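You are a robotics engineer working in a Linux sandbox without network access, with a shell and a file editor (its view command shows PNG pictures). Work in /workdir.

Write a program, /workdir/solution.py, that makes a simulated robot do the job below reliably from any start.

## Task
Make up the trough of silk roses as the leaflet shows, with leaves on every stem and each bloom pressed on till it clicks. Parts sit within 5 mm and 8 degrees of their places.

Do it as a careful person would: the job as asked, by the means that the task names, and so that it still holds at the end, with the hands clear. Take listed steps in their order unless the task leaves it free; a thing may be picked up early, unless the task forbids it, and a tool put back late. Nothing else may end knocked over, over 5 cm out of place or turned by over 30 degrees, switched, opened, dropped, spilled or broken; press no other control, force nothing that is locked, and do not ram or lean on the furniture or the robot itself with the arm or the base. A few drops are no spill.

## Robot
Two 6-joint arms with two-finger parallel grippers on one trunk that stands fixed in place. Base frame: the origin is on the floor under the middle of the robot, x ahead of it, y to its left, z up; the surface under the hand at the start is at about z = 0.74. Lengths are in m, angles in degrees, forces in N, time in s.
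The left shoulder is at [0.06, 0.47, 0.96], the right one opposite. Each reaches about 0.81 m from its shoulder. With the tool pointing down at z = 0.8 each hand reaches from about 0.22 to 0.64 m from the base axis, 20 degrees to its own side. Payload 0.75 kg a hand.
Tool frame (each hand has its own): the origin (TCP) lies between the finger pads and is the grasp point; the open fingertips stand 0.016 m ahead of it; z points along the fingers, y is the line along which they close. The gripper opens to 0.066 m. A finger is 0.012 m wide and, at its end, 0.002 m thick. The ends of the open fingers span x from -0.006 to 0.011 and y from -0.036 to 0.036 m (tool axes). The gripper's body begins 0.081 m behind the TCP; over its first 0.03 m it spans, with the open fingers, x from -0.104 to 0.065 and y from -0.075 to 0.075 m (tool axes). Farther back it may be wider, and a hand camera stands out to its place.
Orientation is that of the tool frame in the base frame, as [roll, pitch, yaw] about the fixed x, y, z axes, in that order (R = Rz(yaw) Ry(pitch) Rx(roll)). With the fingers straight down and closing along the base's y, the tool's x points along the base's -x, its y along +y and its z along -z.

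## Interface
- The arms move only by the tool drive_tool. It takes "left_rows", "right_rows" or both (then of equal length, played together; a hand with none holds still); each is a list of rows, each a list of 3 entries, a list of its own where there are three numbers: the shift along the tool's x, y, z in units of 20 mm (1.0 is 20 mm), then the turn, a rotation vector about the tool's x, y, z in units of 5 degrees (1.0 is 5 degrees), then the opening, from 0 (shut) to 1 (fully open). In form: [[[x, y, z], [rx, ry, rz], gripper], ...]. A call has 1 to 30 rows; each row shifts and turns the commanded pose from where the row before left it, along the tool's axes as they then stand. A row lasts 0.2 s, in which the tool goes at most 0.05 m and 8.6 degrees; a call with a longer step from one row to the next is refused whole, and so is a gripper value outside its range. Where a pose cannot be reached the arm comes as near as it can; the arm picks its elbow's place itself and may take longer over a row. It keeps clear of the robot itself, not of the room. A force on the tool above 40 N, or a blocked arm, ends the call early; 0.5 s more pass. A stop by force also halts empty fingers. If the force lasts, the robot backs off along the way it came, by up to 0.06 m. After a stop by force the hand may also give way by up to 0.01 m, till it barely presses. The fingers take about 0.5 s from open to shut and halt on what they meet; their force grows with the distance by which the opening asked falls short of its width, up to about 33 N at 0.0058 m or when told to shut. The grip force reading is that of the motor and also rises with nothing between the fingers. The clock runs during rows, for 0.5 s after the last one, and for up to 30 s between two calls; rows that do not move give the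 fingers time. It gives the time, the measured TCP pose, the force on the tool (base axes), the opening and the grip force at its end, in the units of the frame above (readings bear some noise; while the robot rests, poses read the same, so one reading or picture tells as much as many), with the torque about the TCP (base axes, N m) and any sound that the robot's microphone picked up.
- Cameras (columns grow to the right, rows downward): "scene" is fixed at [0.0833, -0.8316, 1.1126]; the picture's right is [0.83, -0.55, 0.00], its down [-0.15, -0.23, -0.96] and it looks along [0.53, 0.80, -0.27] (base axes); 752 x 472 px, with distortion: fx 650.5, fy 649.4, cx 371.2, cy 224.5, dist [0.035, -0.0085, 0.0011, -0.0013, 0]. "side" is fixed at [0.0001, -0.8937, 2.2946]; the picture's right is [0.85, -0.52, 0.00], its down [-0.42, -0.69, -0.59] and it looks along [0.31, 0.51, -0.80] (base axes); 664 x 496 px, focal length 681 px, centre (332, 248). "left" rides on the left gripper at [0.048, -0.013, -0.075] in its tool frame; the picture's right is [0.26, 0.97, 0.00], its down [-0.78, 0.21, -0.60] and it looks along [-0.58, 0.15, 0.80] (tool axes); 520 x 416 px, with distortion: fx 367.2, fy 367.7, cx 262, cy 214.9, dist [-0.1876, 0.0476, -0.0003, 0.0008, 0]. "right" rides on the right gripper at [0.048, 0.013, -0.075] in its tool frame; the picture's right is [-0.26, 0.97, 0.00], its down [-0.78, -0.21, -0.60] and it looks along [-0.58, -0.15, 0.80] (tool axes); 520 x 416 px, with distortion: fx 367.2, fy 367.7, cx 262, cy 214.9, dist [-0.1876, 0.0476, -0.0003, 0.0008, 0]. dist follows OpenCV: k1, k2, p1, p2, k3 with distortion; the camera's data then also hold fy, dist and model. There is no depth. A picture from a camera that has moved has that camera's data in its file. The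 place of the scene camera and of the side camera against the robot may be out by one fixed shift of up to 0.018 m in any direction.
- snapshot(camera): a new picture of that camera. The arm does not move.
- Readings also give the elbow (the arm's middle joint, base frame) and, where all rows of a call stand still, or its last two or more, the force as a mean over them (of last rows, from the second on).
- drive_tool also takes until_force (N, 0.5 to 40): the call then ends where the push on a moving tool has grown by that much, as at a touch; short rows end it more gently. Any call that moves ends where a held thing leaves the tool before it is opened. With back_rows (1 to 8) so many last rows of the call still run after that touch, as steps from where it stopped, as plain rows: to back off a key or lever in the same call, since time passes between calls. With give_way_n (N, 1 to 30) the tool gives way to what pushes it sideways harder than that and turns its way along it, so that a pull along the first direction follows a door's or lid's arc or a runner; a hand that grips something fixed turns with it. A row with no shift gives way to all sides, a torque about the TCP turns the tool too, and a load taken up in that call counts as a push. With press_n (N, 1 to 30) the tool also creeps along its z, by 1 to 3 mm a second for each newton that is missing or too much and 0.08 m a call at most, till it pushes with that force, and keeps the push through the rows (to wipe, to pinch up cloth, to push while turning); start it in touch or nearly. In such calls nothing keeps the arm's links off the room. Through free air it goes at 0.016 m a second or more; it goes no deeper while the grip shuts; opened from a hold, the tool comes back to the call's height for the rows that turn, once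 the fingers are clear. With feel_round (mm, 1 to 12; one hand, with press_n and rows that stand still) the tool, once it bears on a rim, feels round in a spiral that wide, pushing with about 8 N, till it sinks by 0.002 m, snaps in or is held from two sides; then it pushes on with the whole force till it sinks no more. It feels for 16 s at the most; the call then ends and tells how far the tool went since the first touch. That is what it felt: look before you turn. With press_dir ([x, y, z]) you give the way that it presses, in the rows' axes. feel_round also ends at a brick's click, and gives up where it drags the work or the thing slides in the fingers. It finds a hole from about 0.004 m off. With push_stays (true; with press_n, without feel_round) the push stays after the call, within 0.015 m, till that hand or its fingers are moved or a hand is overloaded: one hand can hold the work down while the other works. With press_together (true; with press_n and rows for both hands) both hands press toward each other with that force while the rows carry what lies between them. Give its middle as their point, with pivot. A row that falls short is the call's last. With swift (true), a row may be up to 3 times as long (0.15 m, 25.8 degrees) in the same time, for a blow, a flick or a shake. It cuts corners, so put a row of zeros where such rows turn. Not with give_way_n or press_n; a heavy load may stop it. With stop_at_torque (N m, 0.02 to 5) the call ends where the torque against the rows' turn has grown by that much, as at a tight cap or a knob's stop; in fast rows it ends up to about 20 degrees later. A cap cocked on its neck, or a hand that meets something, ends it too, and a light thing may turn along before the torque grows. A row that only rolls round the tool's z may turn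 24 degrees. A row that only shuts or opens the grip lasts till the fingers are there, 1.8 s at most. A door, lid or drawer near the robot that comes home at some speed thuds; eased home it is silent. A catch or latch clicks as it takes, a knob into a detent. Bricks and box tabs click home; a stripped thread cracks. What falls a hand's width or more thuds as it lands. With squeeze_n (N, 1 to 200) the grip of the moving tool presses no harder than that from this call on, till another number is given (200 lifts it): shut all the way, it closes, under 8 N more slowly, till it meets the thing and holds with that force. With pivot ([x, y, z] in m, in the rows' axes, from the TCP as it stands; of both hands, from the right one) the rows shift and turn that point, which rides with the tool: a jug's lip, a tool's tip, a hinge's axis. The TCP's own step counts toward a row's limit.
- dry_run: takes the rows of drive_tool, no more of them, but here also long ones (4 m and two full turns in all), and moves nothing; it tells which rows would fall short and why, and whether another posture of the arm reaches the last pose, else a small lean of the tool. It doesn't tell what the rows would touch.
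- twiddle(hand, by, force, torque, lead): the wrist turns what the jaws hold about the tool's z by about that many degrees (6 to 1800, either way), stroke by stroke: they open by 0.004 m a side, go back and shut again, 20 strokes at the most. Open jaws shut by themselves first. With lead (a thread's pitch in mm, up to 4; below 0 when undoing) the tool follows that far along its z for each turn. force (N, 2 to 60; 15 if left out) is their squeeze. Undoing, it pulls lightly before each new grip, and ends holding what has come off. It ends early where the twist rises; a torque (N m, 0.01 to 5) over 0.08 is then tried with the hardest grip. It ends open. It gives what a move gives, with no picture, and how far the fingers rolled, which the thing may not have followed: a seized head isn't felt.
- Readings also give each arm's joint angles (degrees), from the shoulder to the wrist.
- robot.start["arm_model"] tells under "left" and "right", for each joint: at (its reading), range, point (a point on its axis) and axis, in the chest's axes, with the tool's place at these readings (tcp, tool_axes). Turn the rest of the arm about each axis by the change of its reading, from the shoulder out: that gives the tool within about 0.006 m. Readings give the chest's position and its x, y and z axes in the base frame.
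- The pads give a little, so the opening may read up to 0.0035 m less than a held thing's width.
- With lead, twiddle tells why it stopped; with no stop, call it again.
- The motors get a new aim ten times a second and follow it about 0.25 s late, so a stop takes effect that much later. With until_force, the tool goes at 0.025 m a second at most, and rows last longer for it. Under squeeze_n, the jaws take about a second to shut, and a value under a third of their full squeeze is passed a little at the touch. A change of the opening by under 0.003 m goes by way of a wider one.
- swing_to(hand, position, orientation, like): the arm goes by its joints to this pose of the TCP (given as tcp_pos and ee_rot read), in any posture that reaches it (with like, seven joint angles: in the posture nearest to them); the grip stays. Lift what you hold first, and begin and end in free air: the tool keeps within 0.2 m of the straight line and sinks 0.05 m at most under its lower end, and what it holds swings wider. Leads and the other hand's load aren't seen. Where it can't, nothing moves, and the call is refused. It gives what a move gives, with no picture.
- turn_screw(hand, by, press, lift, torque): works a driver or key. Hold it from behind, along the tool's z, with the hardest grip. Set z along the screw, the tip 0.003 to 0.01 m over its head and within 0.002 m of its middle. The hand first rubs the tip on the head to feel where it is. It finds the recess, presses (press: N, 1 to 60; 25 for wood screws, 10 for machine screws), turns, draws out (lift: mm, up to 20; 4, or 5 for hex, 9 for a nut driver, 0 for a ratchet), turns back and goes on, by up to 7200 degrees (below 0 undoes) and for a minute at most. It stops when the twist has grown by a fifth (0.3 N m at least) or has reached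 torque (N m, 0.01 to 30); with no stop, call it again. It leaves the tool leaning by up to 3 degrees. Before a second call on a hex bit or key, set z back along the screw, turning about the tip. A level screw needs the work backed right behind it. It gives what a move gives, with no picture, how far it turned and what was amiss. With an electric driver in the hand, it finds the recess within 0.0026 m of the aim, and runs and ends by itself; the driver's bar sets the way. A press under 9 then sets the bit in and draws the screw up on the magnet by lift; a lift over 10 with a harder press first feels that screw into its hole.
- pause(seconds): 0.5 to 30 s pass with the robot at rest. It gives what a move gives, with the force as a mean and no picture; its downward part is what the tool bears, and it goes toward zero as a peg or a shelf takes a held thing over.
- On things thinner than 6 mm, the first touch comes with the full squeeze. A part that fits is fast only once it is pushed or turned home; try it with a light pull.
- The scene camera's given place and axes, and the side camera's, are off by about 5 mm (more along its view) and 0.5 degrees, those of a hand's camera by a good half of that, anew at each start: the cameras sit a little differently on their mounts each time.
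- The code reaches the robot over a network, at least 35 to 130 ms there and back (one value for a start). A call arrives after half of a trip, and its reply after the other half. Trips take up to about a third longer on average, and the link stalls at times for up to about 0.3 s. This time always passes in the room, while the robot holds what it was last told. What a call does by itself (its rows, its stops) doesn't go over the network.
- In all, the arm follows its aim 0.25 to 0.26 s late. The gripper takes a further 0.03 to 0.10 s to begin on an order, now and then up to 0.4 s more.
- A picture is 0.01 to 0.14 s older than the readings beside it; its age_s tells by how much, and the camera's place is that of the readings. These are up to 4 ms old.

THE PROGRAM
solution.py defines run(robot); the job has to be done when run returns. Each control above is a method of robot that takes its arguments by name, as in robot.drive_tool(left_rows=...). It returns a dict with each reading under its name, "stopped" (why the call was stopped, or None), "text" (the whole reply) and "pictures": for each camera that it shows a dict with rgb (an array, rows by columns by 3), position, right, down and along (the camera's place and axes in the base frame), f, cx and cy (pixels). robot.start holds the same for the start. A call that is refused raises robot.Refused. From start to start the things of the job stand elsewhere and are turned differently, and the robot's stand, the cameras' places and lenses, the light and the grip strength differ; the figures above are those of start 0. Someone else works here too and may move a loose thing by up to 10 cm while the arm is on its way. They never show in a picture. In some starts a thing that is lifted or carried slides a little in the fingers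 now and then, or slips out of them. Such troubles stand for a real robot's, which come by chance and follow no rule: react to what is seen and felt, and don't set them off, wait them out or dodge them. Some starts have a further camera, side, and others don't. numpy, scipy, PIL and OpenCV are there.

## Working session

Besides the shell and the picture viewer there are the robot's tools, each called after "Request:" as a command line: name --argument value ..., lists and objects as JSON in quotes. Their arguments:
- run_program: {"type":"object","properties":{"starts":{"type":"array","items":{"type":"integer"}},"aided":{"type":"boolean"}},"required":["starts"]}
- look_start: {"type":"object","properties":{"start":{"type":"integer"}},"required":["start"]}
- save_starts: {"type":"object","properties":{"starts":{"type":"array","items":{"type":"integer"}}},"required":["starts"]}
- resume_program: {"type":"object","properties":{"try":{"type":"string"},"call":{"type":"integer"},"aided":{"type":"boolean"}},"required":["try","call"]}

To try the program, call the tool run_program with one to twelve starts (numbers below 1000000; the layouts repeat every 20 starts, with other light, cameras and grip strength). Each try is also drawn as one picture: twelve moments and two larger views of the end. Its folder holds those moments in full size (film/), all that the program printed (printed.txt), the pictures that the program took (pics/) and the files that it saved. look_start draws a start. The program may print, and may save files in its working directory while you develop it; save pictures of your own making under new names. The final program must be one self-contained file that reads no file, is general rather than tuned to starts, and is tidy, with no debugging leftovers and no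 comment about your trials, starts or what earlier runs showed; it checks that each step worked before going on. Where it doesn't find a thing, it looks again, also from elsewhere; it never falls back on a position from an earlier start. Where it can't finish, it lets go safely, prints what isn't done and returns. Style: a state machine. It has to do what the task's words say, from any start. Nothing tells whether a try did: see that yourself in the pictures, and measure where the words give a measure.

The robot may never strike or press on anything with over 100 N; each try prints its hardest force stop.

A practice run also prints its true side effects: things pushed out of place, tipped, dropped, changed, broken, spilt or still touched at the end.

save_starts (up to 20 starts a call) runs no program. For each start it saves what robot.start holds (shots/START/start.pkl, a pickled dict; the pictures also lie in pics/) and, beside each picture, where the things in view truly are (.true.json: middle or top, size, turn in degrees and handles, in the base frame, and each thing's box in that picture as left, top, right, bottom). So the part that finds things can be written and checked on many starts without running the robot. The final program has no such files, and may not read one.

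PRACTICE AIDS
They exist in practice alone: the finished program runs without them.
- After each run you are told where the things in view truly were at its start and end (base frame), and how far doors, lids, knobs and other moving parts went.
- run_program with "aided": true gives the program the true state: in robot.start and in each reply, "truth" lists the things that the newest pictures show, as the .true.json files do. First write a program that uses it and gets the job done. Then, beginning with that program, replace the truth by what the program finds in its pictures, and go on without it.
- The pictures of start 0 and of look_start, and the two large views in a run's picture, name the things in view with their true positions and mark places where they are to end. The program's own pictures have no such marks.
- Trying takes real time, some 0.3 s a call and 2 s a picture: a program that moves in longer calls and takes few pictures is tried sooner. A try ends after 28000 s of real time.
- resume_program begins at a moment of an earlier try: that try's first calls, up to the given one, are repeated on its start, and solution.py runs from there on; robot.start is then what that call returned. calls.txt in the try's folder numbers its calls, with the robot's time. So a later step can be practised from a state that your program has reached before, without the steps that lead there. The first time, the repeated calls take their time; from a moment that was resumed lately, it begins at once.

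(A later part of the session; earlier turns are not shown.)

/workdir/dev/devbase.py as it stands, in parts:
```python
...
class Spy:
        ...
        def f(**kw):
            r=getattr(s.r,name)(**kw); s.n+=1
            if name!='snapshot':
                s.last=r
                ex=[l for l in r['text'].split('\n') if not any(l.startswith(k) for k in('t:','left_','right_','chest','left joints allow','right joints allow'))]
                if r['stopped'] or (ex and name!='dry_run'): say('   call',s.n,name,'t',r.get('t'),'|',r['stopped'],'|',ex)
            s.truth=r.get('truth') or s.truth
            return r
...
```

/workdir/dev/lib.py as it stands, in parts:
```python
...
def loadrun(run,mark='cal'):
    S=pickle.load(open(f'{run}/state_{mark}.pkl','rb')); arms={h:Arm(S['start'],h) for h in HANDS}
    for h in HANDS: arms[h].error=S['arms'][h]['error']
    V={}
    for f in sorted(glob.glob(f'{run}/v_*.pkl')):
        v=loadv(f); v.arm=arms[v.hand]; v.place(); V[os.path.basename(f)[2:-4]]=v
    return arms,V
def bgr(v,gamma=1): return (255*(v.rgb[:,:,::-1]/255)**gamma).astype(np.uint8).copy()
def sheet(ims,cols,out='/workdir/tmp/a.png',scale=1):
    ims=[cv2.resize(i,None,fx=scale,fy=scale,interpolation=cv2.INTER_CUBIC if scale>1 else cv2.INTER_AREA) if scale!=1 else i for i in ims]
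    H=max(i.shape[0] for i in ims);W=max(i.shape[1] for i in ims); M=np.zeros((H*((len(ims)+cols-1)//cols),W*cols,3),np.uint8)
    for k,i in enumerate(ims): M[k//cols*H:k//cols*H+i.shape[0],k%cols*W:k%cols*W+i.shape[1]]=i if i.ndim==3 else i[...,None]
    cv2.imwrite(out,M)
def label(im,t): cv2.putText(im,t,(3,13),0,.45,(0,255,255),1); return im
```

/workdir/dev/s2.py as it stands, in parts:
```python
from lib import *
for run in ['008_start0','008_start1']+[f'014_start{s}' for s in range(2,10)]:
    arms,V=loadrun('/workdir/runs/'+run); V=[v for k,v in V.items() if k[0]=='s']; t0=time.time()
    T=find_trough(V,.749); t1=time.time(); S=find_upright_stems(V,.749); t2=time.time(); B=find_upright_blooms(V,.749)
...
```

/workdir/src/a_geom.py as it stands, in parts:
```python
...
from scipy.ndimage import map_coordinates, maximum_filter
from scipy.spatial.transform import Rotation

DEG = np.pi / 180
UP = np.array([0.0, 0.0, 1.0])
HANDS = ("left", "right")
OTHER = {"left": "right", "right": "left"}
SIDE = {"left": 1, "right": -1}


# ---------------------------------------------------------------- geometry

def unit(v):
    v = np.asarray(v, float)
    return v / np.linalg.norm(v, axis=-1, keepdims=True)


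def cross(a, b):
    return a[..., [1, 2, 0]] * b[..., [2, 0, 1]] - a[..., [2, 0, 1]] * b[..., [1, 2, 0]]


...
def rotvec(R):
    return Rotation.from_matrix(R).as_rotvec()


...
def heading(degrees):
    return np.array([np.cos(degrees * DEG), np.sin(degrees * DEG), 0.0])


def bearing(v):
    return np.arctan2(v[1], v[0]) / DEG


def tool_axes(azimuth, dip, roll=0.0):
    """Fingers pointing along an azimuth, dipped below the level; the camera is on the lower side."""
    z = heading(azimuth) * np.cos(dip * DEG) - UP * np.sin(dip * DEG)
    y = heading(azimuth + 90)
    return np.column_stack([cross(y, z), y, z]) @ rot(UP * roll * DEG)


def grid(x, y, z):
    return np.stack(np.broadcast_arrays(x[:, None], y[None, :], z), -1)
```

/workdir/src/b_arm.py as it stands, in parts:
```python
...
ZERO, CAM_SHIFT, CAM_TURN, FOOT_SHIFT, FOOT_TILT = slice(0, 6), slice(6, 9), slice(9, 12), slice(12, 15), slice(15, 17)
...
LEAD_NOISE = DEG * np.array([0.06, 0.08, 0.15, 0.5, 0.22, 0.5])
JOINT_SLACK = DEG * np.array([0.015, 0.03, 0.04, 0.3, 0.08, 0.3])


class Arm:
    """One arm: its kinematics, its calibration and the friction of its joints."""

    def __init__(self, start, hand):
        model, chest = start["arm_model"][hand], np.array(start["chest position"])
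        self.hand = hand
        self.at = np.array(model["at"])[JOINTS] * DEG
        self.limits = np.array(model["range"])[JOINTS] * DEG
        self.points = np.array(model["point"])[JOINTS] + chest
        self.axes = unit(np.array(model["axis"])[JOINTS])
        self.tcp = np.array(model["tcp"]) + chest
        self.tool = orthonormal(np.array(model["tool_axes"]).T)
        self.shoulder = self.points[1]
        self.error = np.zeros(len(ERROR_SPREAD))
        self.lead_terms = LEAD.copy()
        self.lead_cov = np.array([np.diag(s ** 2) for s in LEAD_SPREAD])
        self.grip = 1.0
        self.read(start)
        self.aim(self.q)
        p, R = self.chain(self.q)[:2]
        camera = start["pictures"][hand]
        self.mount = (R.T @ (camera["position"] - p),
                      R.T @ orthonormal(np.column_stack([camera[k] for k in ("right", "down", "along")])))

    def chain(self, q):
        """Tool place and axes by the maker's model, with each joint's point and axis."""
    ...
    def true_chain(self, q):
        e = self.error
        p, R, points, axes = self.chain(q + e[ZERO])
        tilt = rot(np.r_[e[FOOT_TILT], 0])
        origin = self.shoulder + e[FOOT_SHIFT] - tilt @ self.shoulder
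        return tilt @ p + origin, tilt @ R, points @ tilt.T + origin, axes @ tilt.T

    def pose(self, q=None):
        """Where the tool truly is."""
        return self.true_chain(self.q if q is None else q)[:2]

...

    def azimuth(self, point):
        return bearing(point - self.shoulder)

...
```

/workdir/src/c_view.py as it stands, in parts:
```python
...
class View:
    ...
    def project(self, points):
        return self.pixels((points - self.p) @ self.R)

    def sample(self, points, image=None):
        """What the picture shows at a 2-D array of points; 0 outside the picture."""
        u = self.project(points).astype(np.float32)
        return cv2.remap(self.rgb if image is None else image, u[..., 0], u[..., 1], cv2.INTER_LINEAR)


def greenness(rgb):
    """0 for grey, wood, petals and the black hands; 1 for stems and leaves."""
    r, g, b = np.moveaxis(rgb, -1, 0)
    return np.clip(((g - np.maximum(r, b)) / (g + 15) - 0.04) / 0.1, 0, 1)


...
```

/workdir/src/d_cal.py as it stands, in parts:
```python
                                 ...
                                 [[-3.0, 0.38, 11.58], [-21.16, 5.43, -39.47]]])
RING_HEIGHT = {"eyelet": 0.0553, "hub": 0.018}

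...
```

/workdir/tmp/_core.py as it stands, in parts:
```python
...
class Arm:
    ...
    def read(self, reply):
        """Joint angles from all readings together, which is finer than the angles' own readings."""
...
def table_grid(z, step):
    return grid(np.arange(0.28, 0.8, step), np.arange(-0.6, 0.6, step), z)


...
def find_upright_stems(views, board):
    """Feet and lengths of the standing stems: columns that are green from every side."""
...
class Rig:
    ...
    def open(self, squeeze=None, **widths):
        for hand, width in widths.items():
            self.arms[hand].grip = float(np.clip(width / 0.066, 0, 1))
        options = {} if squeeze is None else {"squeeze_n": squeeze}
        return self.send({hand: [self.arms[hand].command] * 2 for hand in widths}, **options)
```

```bash
cd /workdir/dev && cat > s3.py <<'E'
from lib import *
ims=[]
for run in ['008_start0','008_start1']+[f'014_start{s}' for s in range(2,10)]:
    arms,V=loadrun('/workdir/runs/'+run); V=[v for k,v in V.items() if k[0]=='s']; out=run
    for h in HANDS:
        W=[v for v in V if v.hand==h]
        for n,p in(('stem',[.55,.271,.83]),('holder',[.46,.01,.804]),('rim',[.553,.01,.807]),('wood',[.42,.0,.749])):
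            c=np.array([v.sample(np.array([[p]]))[0,0] for v in W if v.sample(np.array([[p]]),v.clear)[0,0]>.99]); out+=f' {n}{np.median(c,0).astype(int) if len(c) else ""}'
    print(out)
    if run=='014_start2':
        for v in V:
            u=v.project(np.array([.55,.343,.84]))
            if v.sample(np.array([[[.55,.343,.84]]]),v.clear)[0,0]>.5: ims.append(np.vstack([bgr(v),np.repeat((v.green*255).astype(np.uint8)[...,None],3,2)]))
sheet(ims[:8],8,scale=.4)
E
python s3.py
```

```text
008_start0 stem[49 57 24] holder[81 99 50] rim[205 186 150] wood[171 139  95] stem[79 73 33] holder[ 98 121  62] rim[252 232 190] wood[196 161 112]
008_start1 stem[57 64 27] holder[ 89 109  55] rim[234 214 171] wood[188 151 102] stem[57 50 20] holder[ 81 101  49] rim[219 203 164] wood[172 142  96]
014_start2 stem[55 64 27] holder[ 90 111  55] rim[235 214 170] wood[191 155 105] stem[49 56 28] holder[ 83 107  57] rim[223 215 182] wood[181 155 112]
014_start3 stem[67 79 36] holder[ 98 125  66] rim[253 244 198] wood[208 178 123] stem[51 62 26] holder[ 85 115  61] rim[237 234 195] wood[178 159 112]
014_start4 stem[51 62 31] holder[ 79 110  63] rim[209 213 191] wood[173 157 121] stem[51 57 27] holder[ 82 110  60] rim[225 220 193] wood[168 147 110]
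014_start5 stem[41 49 17] holder[71 92 40] rim[200 183 136] wood[161 134  82] stem[53 54 17] holder[ 83 102  49] rim[233 208 157] wood[171 140  90]
014_start6 stem[62 72 31] holder[ 94 118  59] rim[248 229 184] wood[204 168 117] stem[62 65 28] holder[ 92 121  63] rim[244 236 200] wood[193 166 116]
014_start7 stem[57 66 30] holder[ 89 112  58] rim[242 223 180] wood[191 157 107] stem[58 67 31] holder[ 84 116  62] rim[229 231 196] wood[172 156 114]
014_start8 stem[49 54 23] holder[ 82 104  53] rim[220 203 165] wood[175 144  97] stem[56 58 23] holder[ 83 109  56] rim[224 217 175] wood[170 148 104]
014_start9 stem[55 67 28] holder[ 80 102  50] rim[214 199 157] wood[168 140  94] stem[56 56 25] holder[ 85 105  51] rim[236 213 169] wood[171 139  94]
```

View /workdir/tmp/a.png

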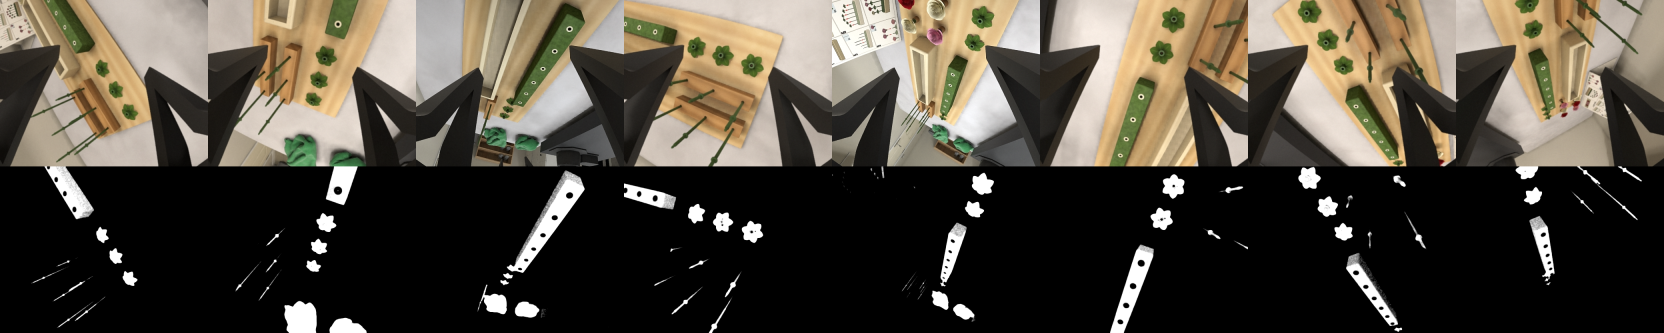

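```bash
cd /workdir && python - <<'E'
s=open('src/c_view.py').read()
s=s.replace("np.clip(((g - np.maximum(r, b)) / (g + 15) - 0.04) / 0.1, 0, 1)","np.clip(((2 * g - r - b) / (r + g + b + 25) - 0.085) / 0.09, 0, 1)")
open('src/c_view.py','w').write(s)
E
cd dev; cat > s2.py <<'E'
from lib import *
ims=[]
for run in ['008_start0','008_start1']+[f'014_start{s}' for s in range(2,10)]:
    arms,V=loadrun('/workdir/runs/'+run); V=[v for k,v in V.items() if k[0]=='s']; t0=time.time()
    S=find_upright_stems(V,.749)
    print(' '.join(f'({f[0]*1e3:.1f},{f[1]*1e3:.1f},{t*1e3:.0f},{n})' for f,t,n in sorted(S,key=lambda s:s[0][1]+s[0][0]*5)))
    if run in('014_start2','014_start5'):
        P=table_grid(.749+.017,.002); tot=0;cnt=0
        for v in V:
            el=(v.p[2]-P[...,2])/np.linalg.norm(P-v.p,axis=-1); w=(v.sample(P,v.clear)>.99)*(el<.72)*(el>.2)*(np.linalg.norm(P-v.p,axis=-1)<.6); tot=tot+v.sample(P,v.green)*w; cnt=cnt+w
        ims+=[(255*tot/np.maximum(cnt,1))[::-1,::-1].astype(np.uint8),np.clip(cnt*25,0,255)[::-1,::-1].astype(np.uint8)]
sheet(ims,2)
E
python s2.py
```

```text
(550.6,271.5,141,6) (550.8,343.5,141,7) (552.7,417.1,168,4) (621.1,271.6,193,3) (622.3,344.7,162,6)
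(550.8,271.0,141,7) (550.7,343.2,141,7) (552.6,416.8,169,4) (621.4,271.2,199,6) (622.9,344.6,165,4) (619.5,415.5,198,3)
(550.3,271.3,141,7) (550.2,343.4,142,7) (552.1,416.7,169,4) (620.7,271.5,200,4) (621.8,344.8,165,3) (618.9,415.5,199,3)
(550.0,270.9,140,7) (549.6,343.0,142,7) (551.4,416.3,167,3) (620.5,271.4,200,4) (623.0,343.8,166,3) (618.0,414.7,199,3)
(550.0,271.1,140,6) (549.9,343.3,141,7) (551.6,416.4,168,4) (620.3,271.5,197,4) (621.3,344.7,165,4) (618.5,415.1,198,3)
(550.0,271.3,142,7) (549.9,343.0,143,7) (551.5,416.6,171,4) (620.8,271.1,202,5) (621.5,344.5,166,4) (618.6,415.5,192,3)
(550.1,271.0,141,7) (549.9,343.2,142,7) (551.4,416.5,170,4) (583.0,411.5,124,3) (620.7,271.1,200,4) (621.5,344.6,166,4)
(550.6,271.1,141,7) (550.6,343.2,142,7) (552.5,416.6,169,4) (621.1,271.3,199,4) (622.5,344.5,164,3) (619.3,415.4,199,3)
(550.4,271.0,142,7) (550.3,343.4,142,7) (551.9,416.7,171,4) (582.4,411.0,125,3) (620.8,271.5,201,4) (621.2,344.9,166,4) (618.8,415.5,200,3)
(550.6,271.3,141,7) (550.5,343.7,142,7) (552.2,416.8,171,4) (582.9,410.9,123,3) (621.1,271.5,200,4) (619.3,415.5,200,3)
```

View /workdir/tmp/a.png

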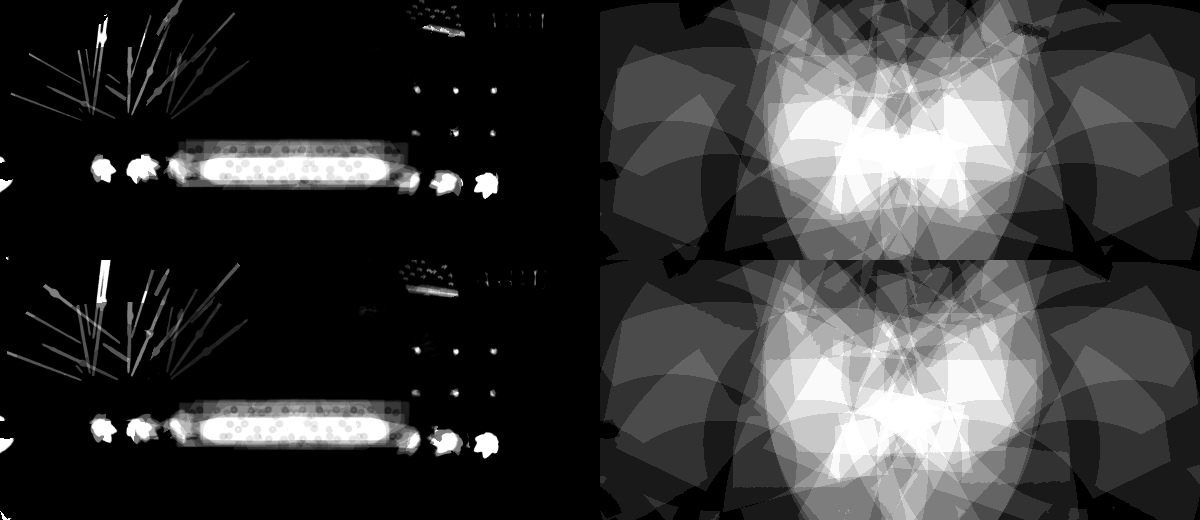

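```bash
cd /workdir/dev && python - <<'E'
from lib import *
arms,V=loadrun('/workdir/runs/012_start1','whorl'); ims=[]
k=np.arange(-60,61)*.0003
for n in['w0_left','w0_right','w1_left','w2_left','w4_left','wc3_right','w6_left','w6_right']:
    v=V[n]; c=np.array([.47,.255,.767])
    if n in('w4_left','wc3_right'): c=np.array([.579,.159,.945])
    if n[:2]=='w6': c=np.array([.579,.159,.898])
    u=v.project(c).astype(int); im=cv2.copyMakeBorder(bgr(v,.6),100,100,100,100,0)[u[1]:u[1]+200,u[0]:u[0]+200][::-1,::-1]
    r=(255*(v.sample(c+grid(k,k,0))[::-1,::-1,::-1]/255)**.6).astype(np.uint8)
    ims.append(label(np.vstack([im,cv2.resize(r,(200,200))]),n+' %.0f'%(np.arcsin(unit(v.p-c)[2])/DEG)))
sheet(ims,8)
E
```

```text
(no output)
```

View /workdir/tmp/a.png

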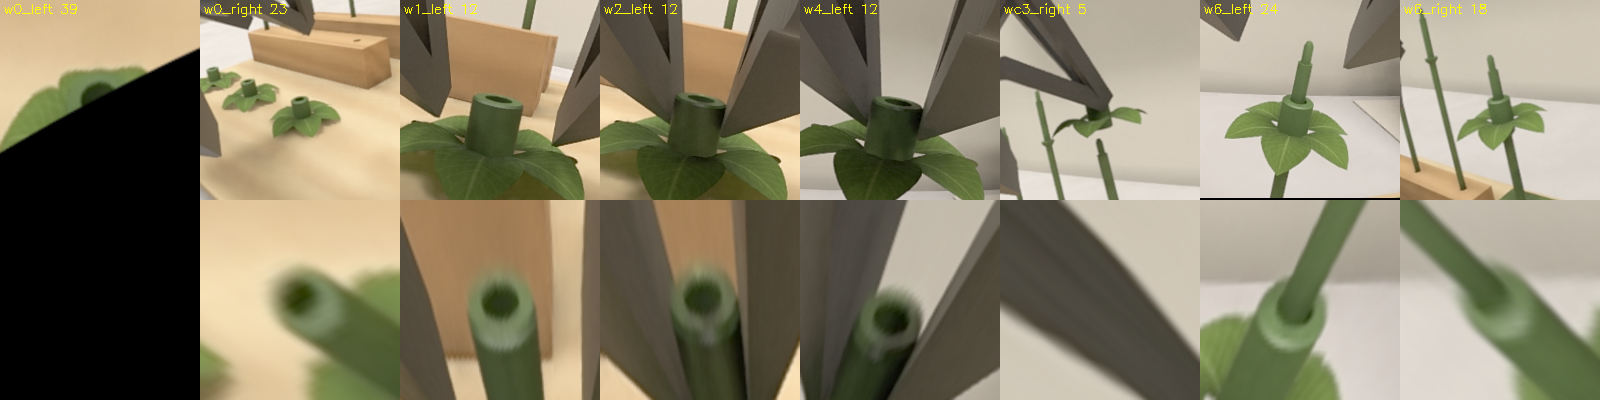

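```bash
cd /workdir && python - <<'E'
s=open('src/a_geom.py').read()
s=s.replace("from scipy.spatial.transform","from scipy.spatial.distance import cdist\nfrom scipy.spatial.transform")
s=s.replace('''def grid(''','''def frame(axis, forward):
    """Axes with z along an axis and x as near to a forward direction as it can be."""
    side = unit(cross(axis, forward))
    return np.column_stack([cross(side, axis), side, axis])


def angle_between(a, b):
    return np.arccos(np.clip(unit(a) @ unit(b), -1, 1)) / DEG


def placed(balls, p, R):
    """Balls (x, y, z, radius) given in a frame of their own, in the outer frame."""
    return np.c_[p + balls[:, :3] @ R.T, balls[:, 3]]


def chain_of_balls(start, end, radius, step):
    count = int(np.linalg.norm(end - start) / step) + 2
    return np.c_[np.linspace(start, end, count), np.full(count, radius)]


def gap(balls, others):
    return (cdist(balls[:, :3], others[:, :3]) - balls[:, 3:] - others[:, 3]).min()


def grid(''')
s=s.replace('''# ---------------------------------------------------------------- geometry''','''# Sizes of the kit's things, in m.
TROUGH_MOUTH, TROUGH_HEIGHT, TROUGH_FLOOR = (0.352, 0.042), 0.058, 0.02
HOLDER_HEIGHT, HOLE_PITCH, HOLE_DEPTH = 0.0553, 0.06, 0.04
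STEM_LENGTH = {"short": 0.139, "medium": 0.169, "long": 0.199}
STEM_RADIUS, PIN_LENGTH, COLLAR_BELOW_TOP = 0.003, 0.01, 0.043
HUB_RADIUS, WHORL_HEIGHT, BLOOM_HEIGHT = 0.006, 0.018, 0.041
RACK_FLOOR, PEG_HEIGHT = 0.004, 0.012


# ---------------------------------------------------------------- geometry''').replace('SIDE = {"left": 1, "right": -1}\n\n\n','SIDE = {"left": 1, "right": -1}\n\n')
open('src/a_geom.py','w').write(s)

s=open('src/d_cal.py').read()
s=s.replace('RING_HEIGHT = {"eyelet": 0.0553, "hub": 0.018}','RING_HEIGHT = {"eyelet": HOLDER_HEIGHT, "hub": WHORL_HEIGHT}')
open('src/d_cal.py','w').write(s)

s=open('src/b_arm.py').read()
s=s.replace('''

class Arm:''','''OPEN = 0.066


def hand_balls(side):
    """Balls (x, y, z, radius) that fill a shut hand, and which way each moves as the fingers open."""
    finger = [[x, 0.012, -0.06, 0.015] for x in (-0.01, 0.01)]
    for z in (0.0125, 0.006, -0.002, -0.011, -0.021, -0.033, -0.046):
        back = 0.0153 - z
        radius = min(0.002 + 0.2 * back, 0.013)
        finger += [[x, radius, z, radius] for x in np.linspace(-0.001 - 0.38 * back + radius, 0.008 + 0.35 * back - radius, 3)]
    body = [[x, y, -0.085, 0.016] for x in (-0.011, 0.011) for y in np.linspace(-0.062, 0.062, 7)]
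    body += [[0.054, -0.013 * side, -0.08, 0.014], [0.035, -0.013 * side, -0.083, 0.01], [-0.052, 0, -0.122, 0.018],
             [-0.085, 0.008, -0.118, 0.026], [-0.085, -0.008, -0.118, 0.026],
             [0, 0, -0.122, 0.036], [0, 0, -0.162, 0.044]]
    balls = np.vstack([finger, np.array(finger) * [1, -1, 1, 1], body])
    return balls, np.outer(np.repeat([0.5, -0.5, 0], [len(finger), len(finger), len(body)]), [0, 1, 0, 0])


class Arm:''')
s=s.replace('''        self.grip = 1.0
''','''        self.grip = 1.0
        self.hull, self.spread = hand_balls(SIDE[hand])
''')
s=s.replace('''    def azimuth(self, point):''','''    def postures(self, p, R):
        """The postures that reach a pose, with the wrist bent down and up."""
        upper, fore, hand = self.points[2] - self.shoulder, self.points[4] - self.points[2], self.tcp - self.points[4]
        a, b = np.linalg.norm([upper, fore], axis=1)
        reach = p - np.linalg.norm(hand) * R[:, 2] - self.shoulder - self.error[FOOT_SHIFT]
        span = np.linalg.norm(reach)
        if not 0.24 < span < a + b - 0.012:
            return []
        rise = np.arcsin(reach[2] / span) + np.arccos((a * a + span * span - b * b) / (2 * a * span))
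        bend = np.arccos((span * span - a * a - b * b) / (2 * a * b))
        q = np.zeros(6)
        q[:3] = self.at[:3] + [np.arctan2(cross(fore, reach)[2], fore[:2] @ reach[:2]) * self.axes[0, 2],
                               np.arctan2(upper[2], upper @ heading(bearing(fore))) - rise,
                               bend - angle_between(upper, fore) * DEG]
        _, straight, _, axes = self.chain(q)
        M = straight.T @ R
        found = []
        for way in (1, -1):
            wrist = np.array([np.arctan2(way * M[1, 2], way * M[0, 2]), way * np.arccos(np.clip(M[2, 2], -1, 1)),
                              np.arctan2(way * M[2, 1], -way * M[2, 0])])
            q[3:] = wrist * np.sign((axes[3:] * straight.T[[2, 1, 2]]).sum(1))
            found.append(q - self.error[ZERO])
        return [q for q in found if (np.abs(q - self.limits.mean(1)) < np.diff(self.limits)[:, 0] / 2 - 10 * DEG).all()]

    def balls(self, q, width, load=()):
        """Balls that fill the hand, the forearm and a load given in the tool's frame."""
        p, R, points, _ = self.true_chain(q)
        hand = np.vstack([self.hull + width * self.spread, np.reshape(load, (-1, 4))])
        return np.vstack([placed(hand, p, R), chain_of_balls(points[4], points[2], 0.038, 0.04)])

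    def azimuth(self, point):''')
s=s.replace("JOINT_SLACK = DEG * np.array([0.015, 0.03, 0.04, 0.3, 0.08, 0.3])\nOPEN","JOINT_SLACK = DEG * np.array([0.015, 0.03, 0.04, 0.3, 0.08, 0.3])\nOPEN")
open('src/b_arm.py','w').write(s)
E
cd dev; python - <<'E'
from lib import *
arms,V=loadrun('/workdir/runs/014_start2'); rng=np.random.default_rng(0)
for h,a in arms.items():
    w=0; t0=time.time(); n=0
    for k in range(300):
        q=rng.uniform([-10,-20,45,-150,-90,-150],[60,45,130,150,110,150])*DEG; p,R=a.pose(q); Q=a.postures(p,R)
        if not Q: n+=1; continue
        b=min(Q,key=lambda x:np.abs(x-q).max()); p2,R2=a.pose(b); w=np.maximum(w,[np.linalg.norm(p2-p)*1e3,np.linalg.norm(rotvec(R.T@R2))/DEG])
    print(h,w,n,(time.time()-t0)/300,np.linalg.norm(a.points[2]-a.shoulder),np.linalg.norm(a.points[4]-a.points[2]))
    for tgt,az in(((.56,.1),-40),((.56,.3),-38),((.56,.35),-10),((.56,.33),15)):
        s=SIDE[h]; T=np.array([tgt[0],tgt[1]*s,.82]); R=tool_axes(az*s,54); c=T-.27*(heading(az*s)*np.cos(20*DEG)-UP*np.sin(20*DEG)); p=c-R@(a.mount[0]*[1,0,1]); print(p,[(q/DEG).round() for q in a.postures(p,R)])
E
```

```text
left [1.3274 0.1638] 0 0.00085572083791097 0.30584023607105715 0.2999966333144424
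[0.4296 0.2094 0.8799] [array([ 35.,  11., 122.,  15.,  12., -22.]), array([  35.,   11.,  122., -165.,  -12.,  158.])]
[0.4259 0.4048 0.8799] [array([ -1.,   1., 135.,  57.,  26., -90.]), array([  -1.,    1.,  135., -123.,  -26.,   90.])]
[0.3924 0.3795 0.8799] []
[0.3956 0.286  0.8799] [array([ 45.,   7., 127., -56.,  39., 100.]), array([ 45.,   7., 127., 124., -39., -80.])]
right [0.998  0.1859] 0 0.000834515889485677 0.3058863841363326 0.2999532296875631
[ 0.4288 -0.2101  0.8798] [array([ 33.,  11., 120.,  16.,  15., -23.]), array([  33.,   11.,  120., -164.,  -13.,  157.])]
[ 0.4251 -0.4054  0.8798] [array([ -1.,   2., 134.,  55.,  28., -86.]), array([  -1.,    2.,  134., -125.,  -26.,   94.])]
[ 0.3914 -0.3797  0.8798] [array([ 18.,  -5., 143., -33.,  10.,  37.]), array([  18.,   -5.,  143.,  147.,   -8., -143.])]
[ 0.3946 -0.2857  0.8798] [array([ 44.,   7., 126., -54.,  40.,  99.]), array([ 44.,   7., 126., 126., -38., -81.])]
```

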